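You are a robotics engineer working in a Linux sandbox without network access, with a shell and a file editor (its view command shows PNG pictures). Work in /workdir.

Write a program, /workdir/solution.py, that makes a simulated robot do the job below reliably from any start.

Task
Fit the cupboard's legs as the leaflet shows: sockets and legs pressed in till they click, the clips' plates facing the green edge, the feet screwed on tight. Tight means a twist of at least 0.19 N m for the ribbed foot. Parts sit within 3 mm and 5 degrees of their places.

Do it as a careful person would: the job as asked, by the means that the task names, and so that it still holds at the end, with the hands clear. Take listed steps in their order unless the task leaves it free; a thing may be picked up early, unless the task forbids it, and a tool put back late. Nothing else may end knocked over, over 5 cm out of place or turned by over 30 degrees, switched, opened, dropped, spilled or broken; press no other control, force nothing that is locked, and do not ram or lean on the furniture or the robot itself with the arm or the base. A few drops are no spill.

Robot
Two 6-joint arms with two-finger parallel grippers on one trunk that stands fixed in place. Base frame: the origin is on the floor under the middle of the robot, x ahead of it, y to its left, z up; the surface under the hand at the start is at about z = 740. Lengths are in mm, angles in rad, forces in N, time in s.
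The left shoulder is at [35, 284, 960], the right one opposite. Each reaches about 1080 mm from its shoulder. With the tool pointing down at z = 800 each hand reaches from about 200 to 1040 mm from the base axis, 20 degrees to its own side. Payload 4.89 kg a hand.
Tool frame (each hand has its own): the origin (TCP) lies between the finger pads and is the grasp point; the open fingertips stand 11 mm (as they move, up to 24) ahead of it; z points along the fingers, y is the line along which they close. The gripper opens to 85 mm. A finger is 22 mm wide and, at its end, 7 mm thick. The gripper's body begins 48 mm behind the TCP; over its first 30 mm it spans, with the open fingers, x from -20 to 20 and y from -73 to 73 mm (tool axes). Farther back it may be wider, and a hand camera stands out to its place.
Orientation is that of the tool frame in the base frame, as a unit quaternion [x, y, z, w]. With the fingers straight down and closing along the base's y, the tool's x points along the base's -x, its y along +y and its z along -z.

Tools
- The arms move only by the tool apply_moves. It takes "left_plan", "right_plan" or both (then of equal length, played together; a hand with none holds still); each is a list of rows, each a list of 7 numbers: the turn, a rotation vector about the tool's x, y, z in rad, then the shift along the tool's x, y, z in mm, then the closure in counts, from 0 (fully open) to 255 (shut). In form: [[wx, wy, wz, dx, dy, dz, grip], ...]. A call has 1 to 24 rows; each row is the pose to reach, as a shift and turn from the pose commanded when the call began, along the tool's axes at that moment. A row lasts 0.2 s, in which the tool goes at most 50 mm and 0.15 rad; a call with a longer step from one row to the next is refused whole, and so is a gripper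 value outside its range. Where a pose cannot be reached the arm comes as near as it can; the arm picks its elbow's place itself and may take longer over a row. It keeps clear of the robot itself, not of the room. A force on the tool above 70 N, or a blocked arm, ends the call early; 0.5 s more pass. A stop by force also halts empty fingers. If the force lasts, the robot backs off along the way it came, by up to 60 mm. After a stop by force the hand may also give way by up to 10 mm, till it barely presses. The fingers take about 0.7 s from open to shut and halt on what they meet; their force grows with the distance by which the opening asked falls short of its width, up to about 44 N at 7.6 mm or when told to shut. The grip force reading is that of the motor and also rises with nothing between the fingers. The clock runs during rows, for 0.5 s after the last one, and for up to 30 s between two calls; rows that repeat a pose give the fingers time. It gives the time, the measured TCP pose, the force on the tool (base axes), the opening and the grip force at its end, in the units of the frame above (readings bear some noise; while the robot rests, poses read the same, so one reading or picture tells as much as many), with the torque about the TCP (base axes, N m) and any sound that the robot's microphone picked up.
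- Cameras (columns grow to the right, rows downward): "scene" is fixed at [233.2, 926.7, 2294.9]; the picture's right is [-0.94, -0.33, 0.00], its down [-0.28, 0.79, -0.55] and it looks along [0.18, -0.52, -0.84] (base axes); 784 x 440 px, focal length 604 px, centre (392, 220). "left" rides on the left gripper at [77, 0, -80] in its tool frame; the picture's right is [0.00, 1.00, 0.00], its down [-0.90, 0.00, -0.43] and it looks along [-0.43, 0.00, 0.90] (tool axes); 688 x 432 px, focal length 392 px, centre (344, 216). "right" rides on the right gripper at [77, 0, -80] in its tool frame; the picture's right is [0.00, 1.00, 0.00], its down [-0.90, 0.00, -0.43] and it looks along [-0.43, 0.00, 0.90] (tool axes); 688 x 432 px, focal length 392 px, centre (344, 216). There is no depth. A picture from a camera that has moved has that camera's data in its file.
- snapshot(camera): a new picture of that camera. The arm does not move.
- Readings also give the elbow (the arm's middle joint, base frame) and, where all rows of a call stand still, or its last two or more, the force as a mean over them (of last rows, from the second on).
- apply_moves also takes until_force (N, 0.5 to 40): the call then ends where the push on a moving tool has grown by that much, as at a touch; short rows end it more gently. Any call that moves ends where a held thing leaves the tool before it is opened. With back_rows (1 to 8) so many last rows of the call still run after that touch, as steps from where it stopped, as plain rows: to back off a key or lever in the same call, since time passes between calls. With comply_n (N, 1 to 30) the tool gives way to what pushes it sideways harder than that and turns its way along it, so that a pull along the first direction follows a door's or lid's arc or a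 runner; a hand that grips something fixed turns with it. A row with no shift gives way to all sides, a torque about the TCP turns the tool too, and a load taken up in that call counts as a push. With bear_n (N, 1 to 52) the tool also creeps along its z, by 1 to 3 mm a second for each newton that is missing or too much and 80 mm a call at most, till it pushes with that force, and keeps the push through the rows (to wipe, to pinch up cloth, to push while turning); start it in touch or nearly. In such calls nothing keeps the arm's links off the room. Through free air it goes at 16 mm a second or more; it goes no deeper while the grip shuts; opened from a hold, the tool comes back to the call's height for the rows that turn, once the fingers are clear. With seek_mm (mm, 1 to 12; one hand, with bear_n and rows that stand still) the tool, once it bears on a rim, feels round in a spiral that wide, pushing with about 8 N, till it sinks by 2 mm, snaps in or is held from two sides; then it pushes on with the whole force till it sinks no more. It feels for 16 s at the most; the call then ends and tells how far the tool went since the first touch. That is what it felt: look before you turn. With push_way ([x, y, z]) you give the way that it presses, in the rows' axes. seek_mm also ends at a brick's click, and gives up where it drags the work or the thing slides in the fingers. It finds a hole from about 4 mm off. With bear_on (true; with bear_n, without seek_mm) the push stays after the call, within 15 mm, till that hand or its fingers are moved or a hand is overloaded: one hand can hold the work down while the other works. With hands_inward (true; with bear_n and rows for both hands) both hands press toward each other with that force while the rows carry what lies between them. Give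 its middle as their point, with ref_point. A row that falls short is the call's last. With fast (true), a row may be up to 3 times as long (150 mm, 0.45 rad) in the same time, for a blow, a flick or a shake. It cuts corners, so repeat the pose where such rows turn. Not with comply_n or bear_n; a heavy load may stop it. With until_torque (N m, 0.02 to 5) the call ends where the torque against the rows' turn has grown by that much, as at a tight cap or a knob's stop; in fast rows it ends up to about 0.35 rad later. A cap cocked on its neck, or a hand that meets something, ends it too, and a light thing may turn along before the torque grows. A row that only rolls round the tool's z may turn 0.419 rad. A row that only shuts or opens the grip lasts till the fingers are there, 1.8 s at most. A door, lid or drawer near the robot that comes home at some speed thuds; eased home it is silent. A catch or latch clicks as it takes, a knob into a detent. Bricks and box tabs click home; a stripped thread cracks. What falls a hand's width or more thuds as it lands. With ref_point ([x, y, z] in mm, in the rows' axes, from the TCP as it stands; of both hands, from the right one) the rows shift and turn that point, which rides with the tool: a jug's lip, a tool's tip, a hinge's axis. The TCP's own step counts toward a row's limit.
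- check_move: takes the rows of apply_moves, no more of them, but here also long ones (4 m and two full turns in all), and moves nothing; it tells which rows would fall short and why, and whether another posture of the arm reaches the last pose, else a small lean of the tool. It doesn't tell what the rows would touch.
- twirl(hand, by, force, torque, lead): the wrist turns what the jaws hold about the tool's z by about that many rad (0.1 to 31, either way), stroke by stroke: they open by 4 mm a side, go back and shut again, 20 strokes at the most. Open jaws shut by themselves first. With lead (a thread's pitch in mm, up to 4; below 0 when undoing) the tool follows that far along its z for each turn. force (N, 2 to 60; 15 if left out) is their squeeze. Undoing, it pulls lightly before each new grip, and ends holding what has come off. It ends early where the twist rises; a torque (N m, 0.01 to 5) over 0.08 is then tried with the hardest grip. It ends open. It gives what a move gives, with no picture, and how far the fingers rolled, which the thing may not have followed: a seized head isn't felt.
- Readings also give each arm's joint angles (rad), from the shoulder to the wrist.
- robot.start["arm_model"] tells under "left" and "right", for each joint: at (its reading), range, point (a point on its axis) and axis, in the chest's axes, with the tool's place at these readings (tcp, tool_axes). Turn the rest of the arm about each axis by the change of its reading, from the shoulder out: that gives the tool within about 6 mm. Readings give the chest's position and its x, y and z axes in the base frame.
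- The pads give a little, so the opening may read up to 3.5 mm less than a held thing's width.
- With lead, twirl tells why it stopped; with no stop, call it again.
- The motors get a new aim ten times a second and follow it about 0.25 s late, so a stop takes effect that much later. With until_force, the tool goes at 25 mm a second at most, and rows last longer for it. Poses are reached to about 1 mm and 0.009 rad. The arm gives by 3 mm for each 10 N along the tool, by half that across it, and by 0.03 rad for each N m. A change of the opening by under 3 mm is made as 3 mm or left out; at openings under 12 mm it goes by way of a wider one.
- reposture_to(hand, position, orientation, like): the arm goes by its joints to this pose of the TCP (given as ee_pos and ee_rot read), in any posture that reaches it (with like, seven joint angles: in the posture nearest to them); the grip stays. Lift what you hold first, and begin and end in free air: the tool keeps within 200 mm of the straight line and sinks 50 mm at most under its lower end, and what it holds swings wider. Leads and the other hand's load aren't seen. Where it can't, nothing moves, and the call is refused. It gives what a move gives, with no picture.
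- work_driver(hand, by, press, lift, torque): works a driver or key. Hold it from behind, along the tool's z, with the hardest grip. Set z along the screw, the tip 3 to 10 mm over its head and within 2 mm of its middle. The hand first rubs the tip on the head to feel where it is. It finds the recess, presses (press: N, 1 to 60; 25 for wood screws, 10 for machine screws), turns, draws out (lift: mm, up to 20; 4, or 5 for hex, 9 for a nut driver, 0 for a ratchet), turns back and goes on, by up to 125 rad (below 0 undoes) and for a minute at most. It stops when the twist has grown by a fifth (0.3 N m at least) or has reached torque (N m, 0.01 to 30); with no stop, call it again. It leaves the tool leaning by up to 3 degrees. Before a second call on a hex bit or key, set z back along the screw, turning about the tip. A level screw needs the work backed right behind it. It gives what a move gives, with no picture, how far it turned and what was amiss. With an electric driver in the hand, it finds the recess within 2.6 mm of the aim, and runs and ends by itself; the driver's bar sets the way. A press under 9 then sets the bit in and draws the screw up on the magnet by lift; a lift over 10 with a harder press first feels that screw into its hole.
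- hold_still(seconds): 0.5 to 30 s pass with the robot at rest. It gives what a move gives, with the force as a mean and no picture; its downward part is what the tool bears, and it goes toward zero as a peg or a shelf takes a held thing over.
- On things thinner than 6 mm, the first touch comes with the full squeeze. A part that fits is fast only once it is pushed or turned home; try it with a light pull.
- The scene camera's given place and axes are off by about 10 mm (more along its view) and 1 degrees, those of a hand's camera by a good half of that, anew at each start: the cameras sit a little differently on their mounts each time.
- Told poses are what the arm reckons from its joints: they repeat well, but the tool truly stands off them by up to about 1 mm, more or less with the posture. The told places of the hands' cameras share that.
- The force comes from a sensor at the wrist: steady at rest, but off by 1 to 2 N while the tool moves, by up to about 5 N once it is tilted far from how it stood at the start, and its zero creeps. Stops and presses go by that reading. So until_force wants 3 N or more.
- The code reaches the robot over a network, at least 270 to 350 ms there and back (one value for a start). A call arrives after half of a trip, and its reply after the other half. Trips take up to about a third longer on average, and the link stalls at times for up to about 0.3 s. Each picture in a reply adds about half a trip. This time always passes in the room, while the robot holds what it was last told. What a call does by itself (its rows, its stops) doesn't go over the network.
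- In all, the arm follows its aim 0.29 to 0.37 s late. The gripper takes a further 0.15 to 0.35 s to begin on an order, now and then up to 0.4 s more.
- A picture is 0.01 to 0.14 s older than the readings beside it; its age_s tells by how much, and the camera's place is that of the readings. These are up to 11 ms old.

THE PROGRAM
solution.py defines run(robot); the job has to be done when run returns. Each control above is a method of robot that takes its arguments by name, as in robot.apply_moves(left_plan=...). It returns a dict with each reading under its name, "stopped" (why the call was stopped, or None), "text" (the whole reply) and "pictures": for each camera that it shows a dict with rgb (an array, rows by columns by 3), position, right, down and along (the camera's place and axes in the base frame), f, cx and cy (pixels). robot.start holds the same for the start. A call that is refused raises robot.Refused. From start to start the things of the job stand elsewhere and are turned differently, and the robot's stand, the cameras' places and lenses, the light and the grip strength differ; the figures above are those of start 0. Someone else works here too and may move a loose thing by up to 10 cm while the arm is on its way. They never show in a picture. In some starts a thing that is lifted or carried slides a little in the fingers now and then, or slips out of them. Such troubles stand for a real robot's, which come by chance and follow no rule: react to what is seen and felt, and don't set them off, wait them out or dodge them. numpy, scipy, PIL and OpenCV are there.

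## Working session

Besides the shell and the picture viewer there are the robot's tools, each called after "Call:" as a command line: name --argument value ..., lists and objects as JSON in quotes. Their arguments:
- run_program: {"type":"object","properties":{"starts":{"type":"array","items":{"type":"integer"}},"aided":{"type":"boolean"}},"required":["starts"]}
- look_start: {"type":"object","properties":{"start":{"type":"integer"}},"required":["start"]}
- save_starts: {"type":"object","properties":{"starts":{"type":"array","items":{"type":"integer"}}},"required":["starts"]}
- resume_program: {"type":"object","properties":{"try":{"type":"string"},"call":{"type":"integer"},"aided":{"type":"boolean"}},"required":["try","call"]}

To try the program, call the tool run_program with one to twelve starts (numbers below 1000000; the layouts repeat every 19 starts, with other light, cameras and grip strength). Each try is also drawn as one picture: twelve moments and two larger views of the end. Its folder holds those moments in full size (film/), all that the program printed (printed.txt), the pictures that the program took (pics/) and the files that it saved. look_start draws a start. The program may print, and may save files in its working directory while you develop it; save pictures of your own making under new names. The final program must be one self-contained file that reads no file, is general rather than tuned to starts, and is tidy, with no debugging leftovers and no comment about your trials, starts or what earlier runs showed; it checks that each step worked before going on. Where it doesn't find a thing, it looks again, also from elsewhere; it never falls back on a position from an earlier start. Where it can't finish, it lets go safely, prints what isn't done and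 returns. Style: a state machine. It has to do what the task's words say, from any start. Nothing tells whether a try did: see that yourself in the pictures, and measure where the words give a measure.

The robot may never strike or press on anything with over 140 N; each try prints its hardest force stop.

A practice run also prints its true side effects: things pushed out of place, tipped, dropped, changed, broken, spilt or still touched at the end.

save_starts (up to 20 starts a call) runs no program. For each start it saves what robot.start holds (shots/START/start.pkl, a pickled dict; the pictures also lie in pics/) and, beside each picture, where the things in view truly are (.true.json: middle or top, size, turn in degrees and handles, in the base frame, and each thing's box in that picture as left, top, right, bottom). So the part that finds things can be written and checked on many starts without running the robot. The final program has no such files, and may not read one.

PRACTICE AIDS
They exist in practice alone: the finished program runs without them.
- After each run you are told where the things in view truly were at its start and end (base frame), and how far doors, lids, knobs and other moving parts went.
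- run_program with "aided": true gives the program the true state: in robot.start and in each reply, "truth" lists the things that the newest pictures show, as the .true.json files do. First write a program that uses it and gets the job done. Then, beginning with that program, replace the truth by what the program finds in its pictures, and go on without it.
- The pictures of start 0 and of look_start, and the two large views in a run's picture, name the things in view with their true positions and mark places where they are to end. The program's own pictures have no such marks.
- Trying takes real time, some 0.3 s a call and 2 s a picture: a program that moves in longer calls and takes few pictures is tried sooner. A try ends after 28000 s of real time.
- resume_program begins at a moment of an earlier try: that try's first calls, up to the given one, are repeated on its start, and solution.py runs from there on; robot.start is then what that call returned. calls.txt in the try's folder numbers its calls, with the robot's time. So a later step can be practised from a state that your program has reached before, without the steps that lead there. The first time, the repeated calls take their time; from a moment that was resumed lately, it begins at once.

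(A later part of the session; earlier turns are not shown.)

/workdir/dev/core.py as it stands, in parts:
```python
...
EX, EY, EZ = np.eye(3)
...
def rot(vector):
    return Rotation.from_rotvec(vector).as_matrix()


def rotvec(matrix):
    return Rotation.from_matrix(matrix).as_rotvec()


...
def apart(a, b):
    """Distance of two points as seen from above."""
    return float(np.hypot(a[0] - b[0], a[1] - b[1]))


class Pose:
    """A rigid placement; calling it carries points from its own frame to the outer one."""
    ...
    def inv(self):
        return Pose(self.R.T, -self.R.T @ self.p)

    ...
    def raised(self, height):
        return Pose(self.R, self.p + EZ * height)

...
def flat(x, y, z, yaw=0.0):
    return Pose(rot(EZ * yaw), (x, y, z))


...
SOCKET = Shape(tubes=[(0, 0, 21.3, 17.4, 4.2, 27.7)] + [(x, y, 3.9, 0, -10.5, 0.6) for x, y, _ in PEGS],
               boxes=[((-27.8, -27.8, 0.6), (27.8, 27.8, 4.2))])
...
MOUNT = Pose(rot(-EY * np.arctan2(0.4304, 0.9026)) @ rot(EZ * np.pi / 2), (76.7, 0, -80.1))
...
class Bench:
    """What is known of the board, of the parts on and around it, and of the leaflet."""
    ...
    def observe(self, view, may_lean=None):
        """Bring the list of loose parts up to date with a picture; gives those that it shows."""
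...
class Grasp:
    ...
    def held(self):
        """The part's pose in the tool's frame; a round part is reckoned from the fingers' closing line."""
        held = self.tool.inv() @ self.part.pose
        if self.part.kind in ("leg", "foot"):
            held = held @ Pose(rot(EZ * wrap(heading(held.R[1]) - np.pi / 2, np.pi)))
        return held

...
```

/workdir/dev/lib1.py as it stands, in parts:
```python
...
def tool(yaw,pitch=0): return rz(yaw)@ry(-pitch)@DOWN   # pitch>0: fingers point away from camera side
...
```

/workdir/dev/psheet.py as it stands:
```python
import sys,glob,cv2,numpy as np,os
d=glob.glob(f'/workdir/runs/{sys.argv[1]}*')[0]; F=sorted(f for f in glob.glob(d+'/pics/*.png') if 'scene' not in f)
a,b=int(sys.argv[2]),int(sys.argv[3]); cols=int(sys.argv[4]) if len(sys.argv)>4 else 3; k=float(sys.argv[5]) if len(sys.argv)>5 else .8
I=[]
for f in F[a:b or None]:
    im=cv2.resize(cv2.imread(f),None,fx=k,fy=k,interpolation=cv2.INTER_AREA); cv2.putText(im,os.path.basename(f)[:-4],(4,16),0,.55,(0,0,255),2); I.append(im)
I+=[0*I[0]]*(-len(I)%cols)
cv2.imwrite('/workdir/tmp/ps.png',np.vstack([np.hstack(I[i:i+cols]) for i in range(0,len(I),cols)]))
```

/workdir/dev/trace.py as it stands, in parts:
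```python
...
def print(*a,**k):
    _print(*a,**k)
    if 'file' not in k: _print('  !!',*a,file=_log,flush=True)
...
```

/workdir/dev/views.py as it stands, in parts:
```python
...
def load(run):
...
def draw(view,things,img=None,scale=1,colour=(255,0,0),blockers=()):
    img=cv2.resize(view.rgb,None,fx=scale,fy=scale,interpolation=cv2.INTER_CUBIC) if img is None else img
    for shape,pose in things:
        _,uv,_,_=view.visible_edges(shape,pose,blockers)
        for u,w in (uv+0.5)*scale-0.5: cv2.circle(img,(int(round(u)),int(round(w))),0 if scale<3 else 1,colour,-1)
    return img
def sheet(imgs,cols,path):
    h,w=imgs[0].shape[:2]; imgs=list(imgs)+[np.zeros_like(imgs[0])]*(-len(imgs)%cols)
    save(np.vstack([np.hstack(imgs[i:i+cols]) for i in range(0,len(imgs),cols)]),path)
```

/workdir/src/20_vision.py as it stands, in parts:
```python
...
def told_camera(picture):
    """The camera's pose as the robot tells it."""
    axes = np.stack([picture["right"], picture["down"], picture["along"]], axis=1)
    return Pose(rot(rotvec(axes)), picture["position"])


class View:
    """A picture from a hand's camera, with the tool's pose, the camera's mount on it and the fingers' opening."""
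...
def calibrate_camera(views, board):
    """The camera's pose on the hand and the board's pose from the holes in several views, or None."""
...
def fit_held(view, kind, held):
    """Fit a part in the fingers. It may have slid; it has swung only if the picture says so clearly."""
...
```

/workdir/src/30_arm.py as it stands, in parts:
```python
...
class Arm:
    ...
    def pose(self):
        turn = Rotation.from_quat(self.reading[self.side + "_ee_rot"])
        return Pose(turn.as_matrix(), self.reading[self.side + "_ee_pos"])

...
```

Call:
run_program --starts '[40,41,42,43,44]'

```text
start 40: the program ran to its end; ended at 1538 s after 431 calls; force stops 0; side effects: none; picture: runs/031_start40/film.png
truly, at the start (base frame, mm): cupboard base middle [731.0, -100.0, 749.0], turned -90.0 degrees; orange plinth clip middle [556.0, 135.0, 750.0], turned -99.0 degrees; orange plinth clip middle [538.0, -254.0, 750.0], turned 97.0 degrees; leg socket middle [682.0, 352.0, 759.0], turned 144.0 degrees; grey leg middle [920.0, -46.0, 757.0], turned -113.0 degrees; ribbed foot middle [641.0, 168.0, 763.0], turned -161.0 degrees; leg socket middle [610.0, -431.0, 759.0], turned 134.0 degrees; grey leg middle [963.0, -336.0, 757.0], turned 33.0 degrees; ribbed foot middle [751.0, -340.0, 763.0], turned -125.0 degrees; leg socket middle [768.0, 336.0, 759.0], turned -2.0 degrees; grey leg middle [842.0, 143.0, 757.0], turned 146.0 degrees; ribbed foot middle [967.0, 230.0, 763.0], turned 43.0 degrees; leg socket middle [646.0, -552.0, 759.0], turned 118.0 degrees; grey leg middle [931.0, -185.0, 757.0], turned -80.0 degrees; ribbed foot middle [630.0, -344.0, 763.0], turned -84.0 degrees
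truly, at the end (base frame, mm): cupboard base middle [731.0, -100.0, 749.0], turned -90.0 degrees; orange plinth clip middle [655.0, 30.0, 796.0], turned -89.0 degrees; orange plinth clip middle [655.0, -230.0, 796.0], turned -90.0 degrees; leg socket middle [661.0, 30.0, 767.0], turned 90.0 degrees; grey leg middle [661.0, 30.0, 818.0], turned -150.0 degrees; ribbed foot middle [661.0, 30.0, 867.0], turned -152.0 degrees; leg socket middle [822.0, -230.0, 767.0], turned 90.0 degrees; grey leg middle [662.0, -230.0, 818.0], turned -170.0 degrees; ribbed foot middle [822.0, -230.0, 867.0], turned -114.0 degrees; leg socket middle [821.0, 30.0, 767.0], turned 0.0 degrees; grey leg middle [821.0, 30.0, 818.0], turned 165.0 degrees; ribbed foot middle [821.0, 30.0, 867.0], turned 36.0 degrees; leg socket middle [662.0, -230.0, 766.0], turned -180.0 degrees; grey leg middle [822.0, -230.0, 818.0], turned 165.0 degrees; ribbed foot middle [662.0, -230.0, 867.0], turned -75.0 degrees
all parts are fitted

start 41: the program ran to its end; ended at 1516 s after 419 calls; force stops 0; side effects: none; picture: runs/031_start41/film.png
truly, at the start (base frame, mm): cupboard base middle [681.0, 50.0, 749.0], turned -90.0 degrees; orange plinth clip middle [749.0, 310.0, 750.0], turned -38.0 degrees; orange plinth clip middle [541.0, -233.0, 750.0], turned 87.0 degrees; leg socket middle [492.0, 136.0, 759.0], turned 88.0 degrees; grey leg middle [705.0, 449.0, 757.0], turned 43.0 degrees; ribbed foot middle [850.0, 392.0, 763.0], turned 166.0 degrees; leg socket middle [491.0, -113.0, 759.0], turned 98.0 degrees; grey leg middle [994.0, -176.0, 757.0], turned 87.0 degrees; ribbed foot middle [792.0, -324.0, 763.0], turned 42.0 degrees; leg socket middle [593.0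, 410.0, 759.0], turned 163.0 degrees; grey leg middle [880.0, 95.0, 757.0], turned -104.0 degrees; ribbed foot middle [512.0, 306.0, 763.0], turned 159.0 degrees; leg socket middle [560.0, -404.0, 759.0], turned 63.0 degrees; grey leg middle [660.0, -251.0, 757.0], turned -52.0 degrees; ribbed foot middle [697.0, -356.0, 763.0], turned -103.0 degrees; leaflet middle [1041.0, 170.0, 873.0], turned -85.0 degrees
truly, at the end (base frame, mm): cupboard base middle [680.0, 49.0, 749.0], turned -90.0 degrees; orange plinth clip middle [605.0, 179.0, 796.0], turned -90.0 degrees; orange plinth clip middle [605.0, -80.0, 796.0], turned -90.0 degrees; leg socket middle [611.0, 180.0, 767.0], turned 90.0 degrees; grey leg middle [771.0, 179.0, 818.0], turned 166.0 degrees; ribbed foot middle [771.0, 179.0, 867.0], turned 175.0 degrees; leg socket middle [611.0, -80.0, 767.0], turned 90.0 degrees; grey leg middle [611.0, 179.0, 818.0], turned -120.0 degrees; ribbed foot middle [771.0, -81.0, 867.0], turned 82.0 degrees; leg socket middle [771.0, 179.0, 767.0], turned 180.0 degrees; grey leg middle [771.0, -81.0, 818.0], turned -165.0 degrees; ribbed foot middle [611.0, 179.0, 867.0], turned 167.0 degrees; leg socket middle [771.0, -81.0, 767.0], turned 90.0 degrees; grey leg middle [611.0, -80.0, 818.0], turned -165.0 degrees; ribbed foot middle [611.0, -80.0, 867.0], turned -62.0 degrees
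grasp: the fingers met something beside the socket
all parts are fitted

start 42: the program ran to its end; ended at 1492 s after 411 calls; force stops 0; side effects: none; picture: runs/031_start42/film.png
truly, at the start (base frame, mm): cupboard base middle [681.0, 0.0, 749.0], turned -90.0 degrees; orange plinth clip middle [606.0, 315.0, 750.0], turned 132.0 degrees; orange plinth clip middle [848.0, -259.0, 750.0], turned -55.0 degrees; leg socket middle [487.0, 283.0, 759.0], turned 167.0 degrees; grey leg middle [874.0, 120.0, 757.0], turned 54.0 degrees; ribbed foot middle [1025.0, 289.0, 763.0], turned -76.0 degrees; leg socket middle [543.0, -240.0, 759.0], turned -129.0 degrees; grey leg middle [659.0, -307.0, 757.0], turned -41.0 degrees; ribbed foot middle [637.0, -464.0, 763.0], turned -126.0 degrees; leg socket middle [567.0, 420.0, 759.0], turned 6.0 degrees; grey leg middle [813.0, 419.0, 757.0], turned -167.0 degrees; ribbed foot middle [706.0, 269.0, 763.0], turned -89.0 degrees; leg socket middle [534.0, -476.0, 759.0], turned 168.0 degrees; grey leg middle [785.0, -364.0, 757.0], turned -56.0 degrees; ribbed foot middle [502.0, -337.0, 763.0], turned 49.0 degrees
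truly, at the end (base frame, mm): cupboard base middle [679.0, 0.0, 749.0], turned -90.0 degrees; orange plinth clip middle [604.0, 130.0, 796.0], turned -90.0 degrees; orange plinth clip middle [604.0, -131.0, 796.0], turned -90.0 degrees; leg socket middle [610.0, 130.0, 767.0], turned 180.0 degrees; grey leg middle [610.0, 130.0, 818.0], turned 180.0 degrees; ribbed foot middle [610.0, 130.0, 868.0], turned -37.0 degrees; leg socket middle [770.0, -131.0, 766.0], turned -90.0 degrees; grey leg middle [770.0, -131.0, 818.0], turned -167.0 degrees; ribbed foot middle [610.0, -130.0, 867.0], turned -71.0 degrees; leg socket middle [770.0, 129.0, 767.0], turned 0.0 degrees; grey leg middle [770.0, 129.0, 818.0], turned 60.0 degrees; ribbed foot middle [770.0, 129.0, 867.0], turned -81.0 degrees; leg socket middle [610.0, -130.0, 767.0], turned 180.0 degrees; grey leg middle [610.0, -130.0, 818.0], turned -172.0 degrees; ribbed foot middle [770.0, -131.0, 867.0], turned 59.0 degrees
all parts are fitted

start 43: the program ran to its end; ended at 1543 s after 437 calls; force stops 0; side effects: none; picture: runs/031_start43/film.png
truly, at the start (base frame, mm): cupboard base middle [599.0, 1.0, 749.0], turned -92.0 degrees; orange plinth clip middle [661.0, 271.0, 750.0], turned -117.0 degrees; orange plinth clip middle [767.0, -292.0, 750.0], turned 35.0 degrees; leg socket middle [734.0, 377.0, 759.0], turned 178.0 degrees; grey leg middle [626.0, 397.0, 757.0], turned -11.0 degrees; ribbed foot middle [527.0, 484.0, 763.0], turned 158.0 degrees; leg socket middle [628.0, -322.0, 759.0], turned -35.0 degrees; grey leg middle [798.0, -423.0, 757.0], turned -43.0 degrees; ribbed foot middle [938.0, -233.0, 763.0], turned -162.0 degrees; leg socket middle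 [466.0, 382.0, 759.0], turned -8.0 degrees; grey leg middle [878.0, 376.0, 757.0], turned -166.0 degrees; ribbed foot middle [575.0, 277.0, 763.0], turned -89.0 degrees; leg socket middle [521.0, -427.0, 759.0], turned 81.0 degrees; grey leg middle [811.0, 73.0, 757.0], turned 87.0 degrees; ribbed foot middle [493.0, -327.0, 763.0], turned 43.0 degrees; leaflet middle [995.0, 87.0, 873.0], turned -85.0 degrees
truly, at the end (base frame, mm): cupboard base middle [597.0, 4.0, 749.0], turned -93.0 degrees; orange plinth clip middle [527.0, 137.0, 796.0], turned -93.0 degrees; orange plinth clip middle [516.0, -122.0, 796.0], turned -93.0 degrees; leg socket middle [522.0, -123.0, 767.0], turned 87.0 degrees; grey leg middle [534.0, 137.0, 818.0], turned 162.0 degrees; ribbed foot middle [534.0, 137.0, 867.0], turned 137.0 degrees; leg socket middle [682.0, -130.0, 767.0], turned -3.0 degrees; grey leg middle [522.0, -123.0, 818.0], turned 178.0 degrees; ribbed foot middle [522.0, -123.0, 867.0], turned -126.0 degrees; leg socket middle [534.0, 137.0, 767.0], turned -3.0 degrees; grey leg middle [682.0, -130.0, 818.0], turned 69.0 degrees; ribbed foot middle [694.0, 130.0, 867.0], turned -81.0 degrees; leg socket middle [694.0, 130.0, 767.0], turned 177.0 degrees; grey leg middle [694.0, 130.0, 818.0], turned 162.0 degrees; ribbed foot middle [682.0, -129.0, 868.0], turned 66.0 degrees
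the socket stopped 10 mm short of its place
the socket stopped 11 mm short of its place
the socket stopped 11 mm short of its place
all parts are fitted

start 44: the program ran to its end; ended at 1537 s after 428 calls; force stops 0; side effects: none; picture: runs/031_start44/film.png
truly, at the start (base frame, mm): cupboard base middle [681.0, -50.0, 749.0], turned -90.0 degrees; orange plinth clip middle [480.0, 132.0, 750.0], turned 135.0 degrees; orange plinth clip middle [661.0, -287.0, 750.0], turned 121.0 degrees; leg socket middle [781.0, 329.0, 759.0], turned -25.0 degrees; grey leg middle [835.0, 206.0, 757.0], turned -79.0 degrees; ribbed foot middle [577.0, 421.0, 763.0], turned -88.0 degrees; leg socket middle [490.0, -183.0, 759.0], turned -78.0 degrees; grey leg middle [778.0, -352.0, 757.0], turned -115.0 degrees; ribbed foot middle [480.0, -273.0, 763.0], turned -16.0 degrees; leg socket middle [580.0, 270.0, 759.0], turned 6.0 degrees; grey leg middle [890.0, 289.0, 757.0], turned -98.0 degrees; ribbed foot middle [624.0, 179.0, 763.0], turned 6.0 degrees; leg socket middle [573.0, -344.0, 759.0], turned 73.0 degrees; grey leg middle [928.0, -355.0, 757.0], turned 137.0 degrees; ribbed foot middle [569.0, -442.0, 763.0], turned -157.0 degrees
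truly, at the end (base frame, mm): cupboard base middle [678.0, -51.0, 749.0], turned -90.0 degrees; orange plinth clip middle [603.0, 79.0, 796.0], turned -89.0 degrees; orange plinth clip middle [603.0, -181.0, 796.0], turned -90.0 degrees; leg socket middle [609.0, 79.0, 767.0], turned -90.0 degrees; grey leg middle [609.0, -181.0, 818.0], turned -155.0 degrees; ribbed foot middle [609.0, 79.0, 867.0], turned -122.0 degrees; leg socket middle [609.0, -181.0, 767.0], turned -90.0 degrees; grey leg middle [769.0, -180.0, 818.0], turned -164.0 degrees; ribbed foot middle [609.0, -181.0, 867.0], turned 10.0 degrees; leg socket middle [769.0, 80.0, 766.0], turned 0.0 degrees; grey leg middle [609.0, 79.0, 818.0], turned 176.0 degrees; ribbed foot middle [769.0, 80.0, 867.0], turned 32.0 degrees; leg socket middle [769.0, -180.0, 767.0], turned 90.0 degrees; grey leg middle [769.0, 80.0, 818.0], turned -150.0 degrees; ribbed foot middle [769.0, -180.0, 867.0], turned -135.0 degrees
all parts are fitted
```

```bash
cd /workdir; python3 dev/psheet.py 031_start43 20 44 4 .62
```

```text
(no output)
```

View /workdir/tmp/ps.png

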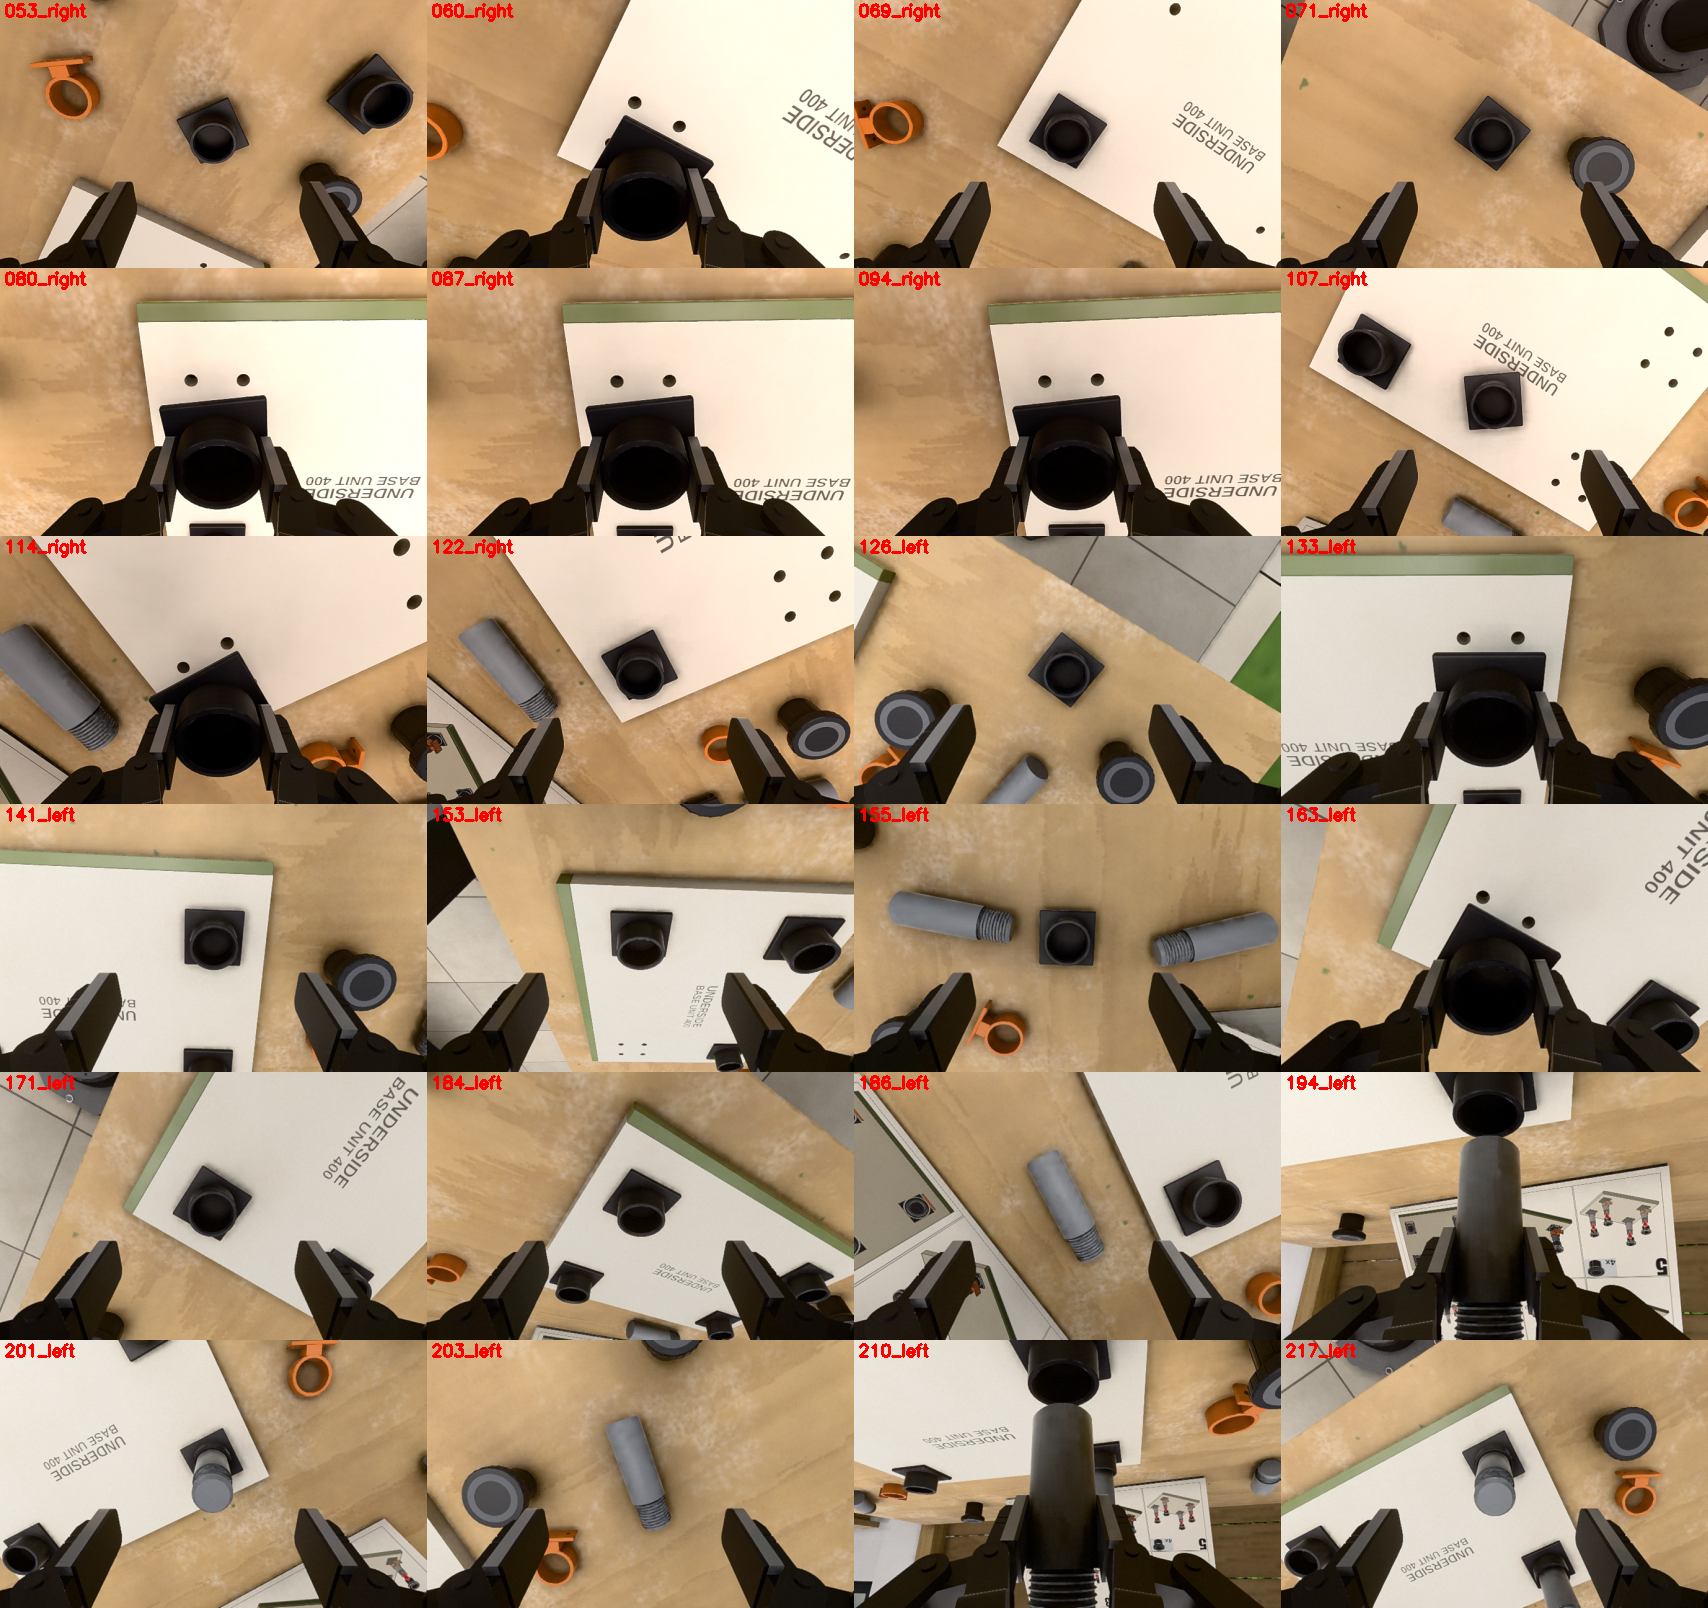

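View /workdir/runs/031_start43/film.png

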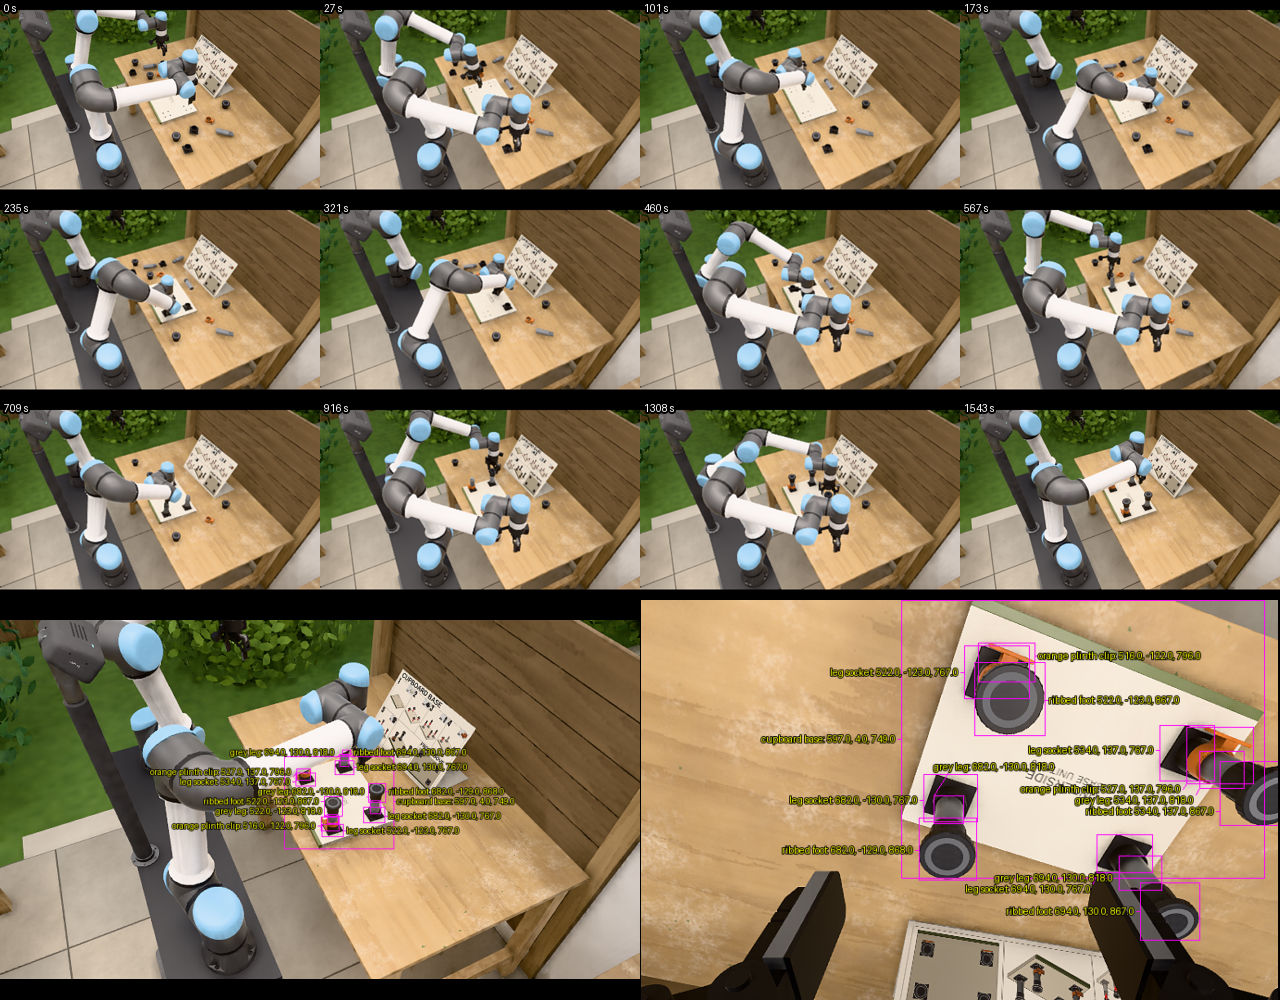

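```bash
cd /workdir/dev; cat > t9.py <<'EOF'
from views import *
import json,os
D='/workdir/runs/031_start43/pics/'
def pic(f,gap=85,mount=MOUNT):
    j=json.load(open(D+f+'.json')); j['rgb']=cv2.imread(D+f+'.png')[...,::-1]
    return View(j,told_camera(j)@MOUNT.inv(),mount,gap)
N=[os.path.basename(f)[:-4] for f in sorted(glob.glob(D+'*_right.png'))]
V=[pic(f) for f in N[1:10]]; del V[4]
mount,board=calibrate_camera(V,flat(609,1,758,np.radians(-92)))
b=Bench(); b.board=board; print(board.p,np.degrees(board.yaw))
v=pic('071_right',85,mount)
P=[p for p in b.observe(v) if p.kind=='socket']; print([(p.middle,np.degrees(p.pose.yaw),p.score) for p in P])
ims=[draw(v,[(SOCKET,P[0].pose)],scale=3)[200:900,700:1500]]
for f in ('080_right','087_right','094_right'):
    v=pic(f,42,mount); slot=min(b.slots[:4],key=lambda s:apart(board(s.corner),v.tool.p))
    guess=(board@slot.home).raised(50); guess=Pose(guess.R,(*v.tool.p[:2],guess.p[2])); held=v.tool.inv()@guess
    F=fit_held(v,'socket',held); print(f,'fit_held',round(F.score,2),np.degrees(rotvec(F.pose.R@guess.R.T)))
    for s in (-.15,-.1,-.05,0,.05,.1,.15):
        G=fit_held(v,'socket',held@Pose(rot(EZ*s))); print('    ',s,round(G.score,2),np.degrees(rotvec(G.pose.R@guess.R.T)),G.pose.p-guess.p)
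    if f=='080_right': ims.append(draw(v,[(SOCKET,F.pose)],scale=3)[500:1200,650:1450])
sheet(ims,2,'/workdir/tmp/s43.png')
EOF
python3 t9.py
```

```text
[610.48  -0.16 757.3 ] -92.49977824298503
[(array([ 520.78, -427.3 ,  758.92]), np.float64(81.1029808150467), 1.8195689966804103)]
080_right fit_held 0.53 [ 0.09 -0.01  0.76]
     -0.15 0.46 [ 0.21  0.01 -7.96] [ 0.22 -0.46 -0.96]
     -0.1 0.48 [ 0.17  0.   -5.25] [ 0.25 -0.45 -0.94]
     -0.05 0.5 [ 0.19 -0.02 -2.22] [ 0.48 -0.42 -1.18]
     0 0.53 [ 0.09 -0.01  0.76] [ 0.44 -0.47 -1.15]
     0.05 0.65 [ 0.24 -0.05  5.3 ] [ 0.64 -0.34 -1.33]
     0.1 0.66 [ 0.12 -0.91  5.96] [ 0.05 -0.47  0.44]
     0.15 0.64 [ 0.16 -0.91  6.04] [ 0.05 -0.45  0.45]
087_right fit_held 0.52 [-0.1  -0.06  0.85]
     -0.15 0.4 [-0.05 -0.03 -8.25] [-0.72 -0.61  0.3 ]
     -0.1 0.44 [-0.13 -0.02 -4.58] [-0.69 -0.64  0.3 ]
     -0.05 0.45 [-0.08 -0.04 -1.75] [-0.59 -0.6   0.2 ]
     0 0.52 [-0.1  -0.06  0.85] [-0.59 -0.65  0.22]
     0.05 0.62 [-0.21 -0.07  6.05] [-0.49 -0.65  0.13]
     0.1 0.63 [-0.1  -0.08  6.13] [-0.49 -0.62  0.14]
     0.15 0.62 [ 0.   -0.08  6.21] [-0.48 -0.6   0.13]
094_right fit_held 0.58 [-0.46 -2.1   2.27]
     -0.15 0.37 [-0.36 -0.05 -7.42] [-1.29 -0.73  0.83]
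     -0.1 0.47 [-0.13 -1.42 -4.63] [ 0.16 -0.69 -0.19]
     -0.05 0.39 [-0.34 -0.05 -1.84] [-1.18 -0.71  0.74]
     0 0.58 [-0.46 -2.1   2.27] [ 1.1  -0.9  -0.91]
     0.05 0.63 [-0.31 -0.94  4.79] [-0.16 -0.71  0.05]
     0.1 0.63 [-0.28 -0.94  4.82] [-0.15 -0.7   0.05]
     0.15 0.52 [ 0.46 -0.05  5.13] [-0.23 -0.65  0.03]
```

View /workdir/tmp/s43.png

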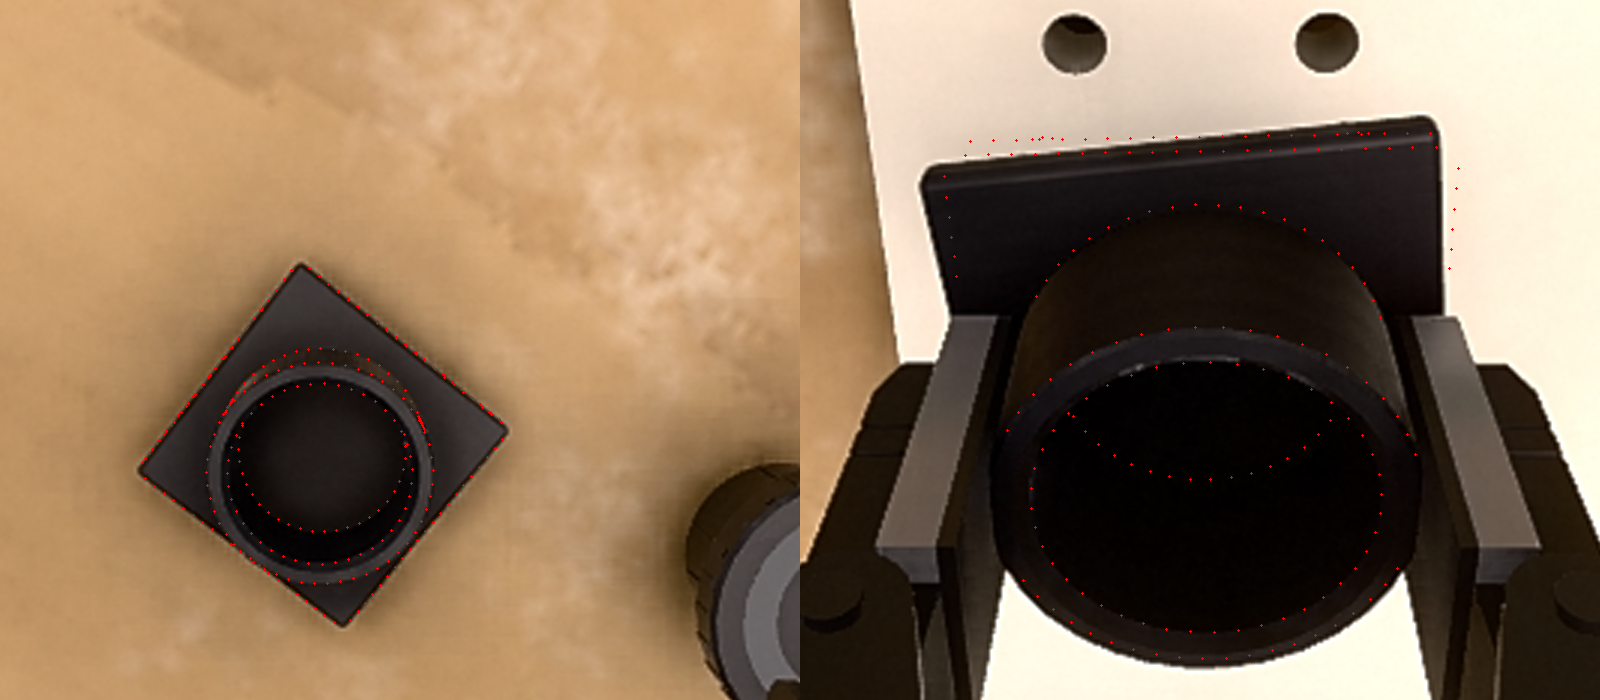

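Call:
run_program --starts '[45,46,47,48,49]'

```text
start 45: the program ran to its end; ended at 1903 s after 528 calls; force stops 0; side effects: unit foot0 on the floor; unit foot2 on the floor; picture: runs/032_start45/film.png
truly, at the start (base frame, mm): cupboard base middle [643.0, -41.0, 749.0], turned -89.0 degrees; orange plinth clip middle [824.0, 214.0, 750.0], turned -7.0 degrees; orange plinth clip middle [811.0, -322.0, 750.0], turned -64.0 degrees; leg socket middle [580.0, 198.0, 759.0], turned -108.0 degrees; grey leg middle [650.0, 346.0, 757.0], turned 124.0 degrees; leg socket middle [498.0, -310.0, 759.0], turned 75.0 degrees; grey leg middle [674.0, -504.0, 757.0], turned -128.0 degrees; ribbed foot middle [592.0, -291.0, 763.0], turned -104.0 degrees; leg socket middle [532.0, 292.0, 759.0], turned 147.0 degrees; grey leg middle [838.0, 81.0, 757.0], turned -84.0 degrees; ribbed foot middle [430.0, 135.0, 763.0], turned -72.0 degrees; leg socket middle [565.0, -399.0, 759.0], turned -12.0 degrees; grey leg middle [850.0, -458.0, 757.0], turned 89.0 degrees; ribbed foot middle [696.0, -343.0, 763.0], turned -119.0 degrees; leaflet middle [1018.0, -72.0, 873.0], turned -99.0 degrees
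truly, at the end (base frame, mm): cupboard base middle [508.0, -9.0, 749.0], turned -63.0 degrees; orange plinth clip middle [501.0, -160.0, 796.0], turned -63.0 degrees; orange plinth clip middle [382.0, 72.0, 796.0], turned -63.0 degrees; leg socket middle [529.0, 149.0, 767.0], turned -63.0 degrees; grey leg middle [529.0, 148.0, 818.0], turned 169.0 degrees; leg socket middle [649.0, -82.0, 766.0], turned 117.0 degrees; grey leg middle [507.0, -156.0, 818.0], turned 178.0 degrees; ribbed foot middle [649.0, -82.0, 867.0], turned 69.0 degrees; leg socket middle [387.0, 75.0, 767.0], turned 117.0 degrees; grey leg middle [649.0, -82.0, 818.0], turned -167.0 degrees; leg socket middle [507.0, -156.0, 767.0], turned 27.0 degrees; grey leg middle [387.0, 75.0, 818.0], turned -138.0 degrees; ribbed foot middle [507.0, -156.0, 867.0], turned -81.0 degrees
the socket stopped 9 mm short of its place
find_board: the right arm did not get where it was sent (stopped in row 18 (right hand): the held thing left the tool; the commanded pose is now the measured one)
grasp: the right arm did not get where it was sent (it fell short)
carry: the right arm did not get where it was sent (it fell short)
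grasp: the fingers did not close on the socket
grasp: the fingers met something beside the socket
grasp: the fingers met something beside the socket
grasp: the fingers met something beside the socket
grasp: the fingers met something beside the socket
find_board: the board can't be measured
carry: the right arm did not get where it was sent (stopped in row 5 (right hand): the held thing left the tool; the commanded pose is now the measured one)
no foot can be found or taken
not done: foot, foot

start 46: the program ran to its end; ended at 1616 s after 459 calls; force stops 0; side effects: none; picture: runs/032_start46/film.png
truly, at the start (base frame, mm): cupboard base middle [731.0, 0.0, 749.0], turned -90.0 degrees; orange plinth clip middle [958.0, 281.0, 750.0], turned -79.0 degrees; orange plinth clip middle [708.0, -278.0, 750.0], turned -44.0 degrees; leg socket middle [640.0, 255.0, 759.0], turned -103.0 degrees; grey leg middle [719.0, 424.0, 757.0], turned 126.0 degrees; ribbed foot middle [814.0, 308.0, 763.0], turned -14.0 degrees; leg socket middle [536.0, 14.0, 759.0], turned 120.0 degrees; grey leg middle [913.0, -122.0, 757.0], turned 95.0 degrees; ribbed foot middle [641.0, -419.0, 763.0], turned 69.0 degrees; leg socket middle [936.0, 381.0, 759.0], turned -30.0 degrees; grey leg middle [853.0, 222.0, 757.0], turned -15.0 degrees; ribbed foot middle [560.0, 363.0, 763.0], turned -54.0 degrees; leg socket middle [905.0, -253.0, 759.0], turned -152.0 degrees; grey leg middle [847.0, -415.0, 757.0], turned 80.0 degrees; ribbed foot middle [1018.0, -289.0, 763.0], turned -35.0 degrees
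truly, at the end (base frame, mm): cupboard base middle [729.0, 3.0, 749.0], turned -90.0 degrees; orange plinth clip middle [655.0, 133.0, 796.0], turned -90.0 degrees; orange plinth clip middle [653.0, -126.0, 796.0], turned -91.0 degrees; leg socket middle [821.0, 132.0, 767.0], turned -90.0 degrees; grey leg middle [821.0, 132.0, 818.0], turned 165.0 degrees; ribbed foot middle [821.0, 132.0, 867.0], turned -6.0 degrees; leg socket middle [661.0, 134.0, 766.0], turned 90.0 degrees; grey leg middle [661.0, 134.0, 818.0], turned -141.0 degrees; leg socket middle [659.0, -126.0, 767.0], turned -90.0 degrees; grey leg middle [659.0, -127.0, 818.0], turned -152.0 degrees; ribbed foot middle [661.0, 134.0, 867.0], turned -61.0 degrees; leg socket middle [819.0, -128.0, 767.0], turned 180.0 degrees; grey leg middle [819.0, -128.0, 818.0], turned -166.0 degrees; ribbed foot middle [659.0, -127.0, 867.0], turned -160.0 degrees
carry: the right arm did not get where it was sent (stopped in row 5 (right hand): the held thing left the tool; the commanded pose is now the measured one)
all parts are fitted

start 47: the program ran to its end; ended at 1469 s after 415 calls; force stops 0; side effects: none; picture: runs/032_start47/film.png
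truly, at the start (base frame, mm): cupboard base middle [731.0, -100.0, 749.0], turned -90.0 degrees; orange plinth clip middle [622.0, 138.0, 750.0], turned -34.0 degrees; orange plinth clip middle [636.0, -391.0, 750.0], turned 150.0 degrees; leg socket middle [637.0, 350.0, 759.0], turned 137.0 degrees; grey leg middle [727.0, 191.0, 757.0], turned -108.0 degrees; ribbed foot middle [1001.0, 274.0, 763.0], turned -46.0 degrees; leg socket middle [725.0, -456.0, 759.0], turned -91.0 degrees; grey leg middle [581.0, -511.0, 757.0], turned -11.0 degrees; ribbed foot middle [538.0, -277.0, 763.0], turned -100.0 degrees; leg socket middle [531.0, -50.0, 759.0], turned -126.0 degrees; grey leg middle [918.0, 24.0, 757.0], turned -85.0 degrees; ribbed foot middle [531.0, 98.0, 763.0], turned 94.0 degrees; leg socket middle [764.0, -376.0, 759.0], turned -85.0 degrees; grey leg middle [923.0, -116.0, 757.0], turned -118.0 degrees; ribbed foot middle [955.0, -348.0, 763.0], turned -156.0 degrees
truly, at the end (base frame, mm): cupboard base middle [730.0, -100.0, 749.0], turned -90.0 degrees; orange plinth clip middle [655.0, 29.0, 796.0], turned -90.0 degrees; orange plinth clip middle [654.0, -230.0, 796.0], turned -90.0 degrees; leg socket middle [822.0, 29.0, 767.0], turned 90.0 degrees; grey leg middle [822.0, 29.0, 818.0], turned 165.0 degrees; ribbed foot middle [661.0, -230.0, 867.0], turned -66.0 degrees; leg socket middle [661.0, -230.0, 767.0], turned -90.0 degrees; grey leg middle [821.0, -231.0, 818.0], turned -179.0 degrees; ribbed foot middle [822.0, 29.0, 867.0], turned -75.0 degrees; leg socket middle [662.0, 30.0, 767.0], turned -90.0 degrees; grey leg middle [662.0, 30.0, 818.0], turned -164.0 degrees; ribbed foot middle [662.0, 30.0, 867.0], turned 89.0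 degrees; leg socket middle [821.0, -231.0, 767.0], turned -90.0 degrees; grey leg middle [661.0, -230.0, 818.0], turned -166.0 degrees; ribbed foot middle [821.0, -231.0, 867.0], turned -146.0 degrees
all parts are fitted

start 48: the program ran to its end; ended at 1583 s after 443 calls; force stops 0; side effects: none; picture: runs/032_start48/film.png
truly, at the start (base frame, mm): cupboard base middle [618.0, -21.0, 749.0], turned -90.0 degrees; orange plinth clip middle [543.0, 350.0, 750.0], turned 44.0 degrees; orange plinth clip middle [779.0, -271.0, 750.0], turned -122.0 degrees; leg socket middle [778.0, 303.0, 759.0], turned -67.0 degrees; grey leg middle [745.0, 456.0, 757.0], turned 38.0 degrees; ribbed foot middle [535.0, 260.0, 763.0], turned 73.0 degrees; leg socket middle [503.0, -251.0, 759.0], turned -97.0 degrees; grey leg middle [506.0, -338.0, 757.0], turned -178.0 degrees; ribbed foot middle [737.0, -432.0, 763.0], turned 82.0 degrees; leg socket middle [816.0, 125.0, 759.0], turned -87.0 degrees; grey leg middle [632.0, 262.0, 757.0], turned 93.0 degrees; ribbed foot middle [954.0, 258.0, 763.0], turned -70.0 degrees; leg socket middle [616.0, -401.0, 759.0], turned 125.0 degrees; grey leg middle [889.0, -329.0, 757.0], turned 45.0 degrees; ribbed foot middle [619.0, -267.0, 763.0], turned -111.0 degrees
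truly, at the end (base frame, mm): cupboard base middle [617.0, -21.0, 749.0], turned -90.0 degrees; orange plinth clip middle [544.0, 109.0, 796.0], turned -91.0 degrees; orange plinth clip middle [542.0, -150.0, 796.0], turned -91.0 degrees; leg socket middle [549.0, 109.0, 767.0], turned -90.0 degrees; grey leg middle [550.0, 109.0, 818.0], turned 165.0 degrees; ribbed foot middle [709.0, 108.0, 867.0], turned 69.0 degrees; leg socket middle [708.0, -152.0, 767.0], turned 180.0 degrees; grey leg middle [548.0, -151.0, 818.0], turned 122.0 degrees; ribbed foot middle [548.0, -151.0, 867.0], turned 138.0 degrees; leg socket middle [709.0, 108.0, 766.0], turned -90.0 degrees; grey leg middle [709.0, 108.0, 818.0], turned -179.0 degrees; ribbed foot middle [550.0, 109.0, 867.0], turned -78.0 degrees; leg socket middle [548.0, -151.0, 767.0], turned 180.0 degrees; grey leg middle [708.0, -152.0, 818.0], turned 178.0 degrees; ribbed foot middle [708.0, -152.0, 867.0], turned -101.0 degrees
carry: the right arm did not get where it was sent (stopped in row 4 (right hand): the held thing left the tool; the commanded pose is now the measured one)
approach: the left arm did not get where it was sent (it fell short)
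all parts are fitted

start 49: the program ran to its end; ended at 1448 s after 401 calls; force stops 0; side effects: none; picture: runs/032_start49/film.png
truly, at the start (base frame, mm): cupboard base middle [681.0, 50.0, 749.0], turned -90.0 degrees; orange plinth clip middle [547.0, 288.0, 750.0], turned 58.0 degrees; orange plinth clip middle [629.0, -217.0, 750.0], turned 76.0 degrees; leg socket middle [563.0, 468.0, 759.0], turned -134.0 degrees; grey leg middle [671.0, 294.0, 757.0], turned -8.0 degrees; ribbed foot middle [938.0, 381.0, 763.0], turned -99.0 degrees; leg socket middle [573.0, -425.0, 759.0], turned 26.0 degrees; grey leg middle [877.0, 77.0, 757.0], turned 101.0 degrees; ribbed foot middle [726.0, -351.0, 763.0], turned -45.0 degrees; leg socket middle [717.0, 375.0, 759.0], turned 75.0 degrees; grey leg middle [867.0, 265.0, 757.0], turned -103.0 degrees; ribbed foot middle [826.0, 438.0, 763.0], turned -95.0 degrees; leg socket middle [592.0, -321.0, 759.0], turned -63.0 degrees; grey leg middle [746.0, -207.0, 757.0], turned -88.0 degrees; ribbed foot middle [904.0, -330.0, 763.0], turned -126.0 degrees
truly, at the end (base frame, mm): cupboard base middle [680.0, 49.0, 749.0], turned -90.0 degrees; orange plinth clip middle [605.0, 180.0, 796.0], turned -90.0 degrees; orange plinth clip middle [604.0, -80.0, 796.0], turned -90.0 degrees; leg socket middle [612.0, 180.0, 767.0], turned 180.0 degrees; grey leg middle [771.0, 179.0, 818.0], turned 165.0 degrees; ribbed foot middle [612.0, 180.0, 867.0], turned -104.0 degrees; leg socket middle [610.0, -80.0, 767.0], turned 90.0 degrees; grey leg middle [612.0, 180.0, 818.0], turned 165.0 degrees; ribbed foot middle [610.0, -80.0, 867.0], turned -8.0 degrees; leg socket middle [771.0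, 179.0, 767.0], turned 0.0 degrees; grey leg middle [610.0, -80.0, 818.0], turned 164.0 degrees; ribbed foot middle [771.0, 179.0, 867.0], turned -102.0 degrees; leg socket middle [770.0, -81.0, 767.0], turned 0.0 degrees; grey leg middle [770.0, -81.0, 818.0], turned -165.0 degrees; ribbed foot middle [770.0, -81.0, 867.0], turned -85.0 degrees
grasp: the fingers did not close on the socket
all parts are fitted
```

```bash
cd /workdir; ls runs/032_start45/pics/*.png | grep -v scene | awk -F/ '{printf "%d:%s ", NR-1, $4}' | cut -c1-1100; echo; python3 dev/psheet.py 032_start45 20 40 4 .62
```

```text
0:000_left.png 1:000_right.png 2:004_left.png 3:006_left.png 4:009_left.png 5:011_left.png 6:014_left.png 7:016_left.png 8:019_left.png 9:022_left.png 10:024_left.png 11:030_right.png 12:032_right.png 13:035_right.png 14:037_right.png 15:040_right.png 16:043_right.png 17:045_right.png 18:048_right.png 19:050_right.png 20:054_right.png 21:062_right.png 22:070_right.png 23:073_right.png 24:080_right.png 25:088_right.png 26:095_right.png 27:097_right.png 28:113_right.png 29:125_right.png 30:128_right.png 31:137_right.png 32:140_right.png 33:143_right.png 34:152_right.png 35:155_right.png 36:164_right.png 37:169_left.png 38:178_left.png 39:183_right.png 40:190_right.png 41:194_right.png 42:197_right.png 43:200_right.png 44:207_right.png 45:210_right.png 46:216_right.png 47:224_right.png 48:226_right.png 49:232_right.png 50:240_right.png 51:250_right.png 52:252_right.png 53:261_right.png 54:269_right.png 55:278_right.png 56:280_right.png 57:288_right.png 58:295_right.png 59:306_right.png 60:309_left.png 61:315_left.png 62:323_left.png 63:326_right.png 64:333_right.png 65:341_right.png 66:
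```

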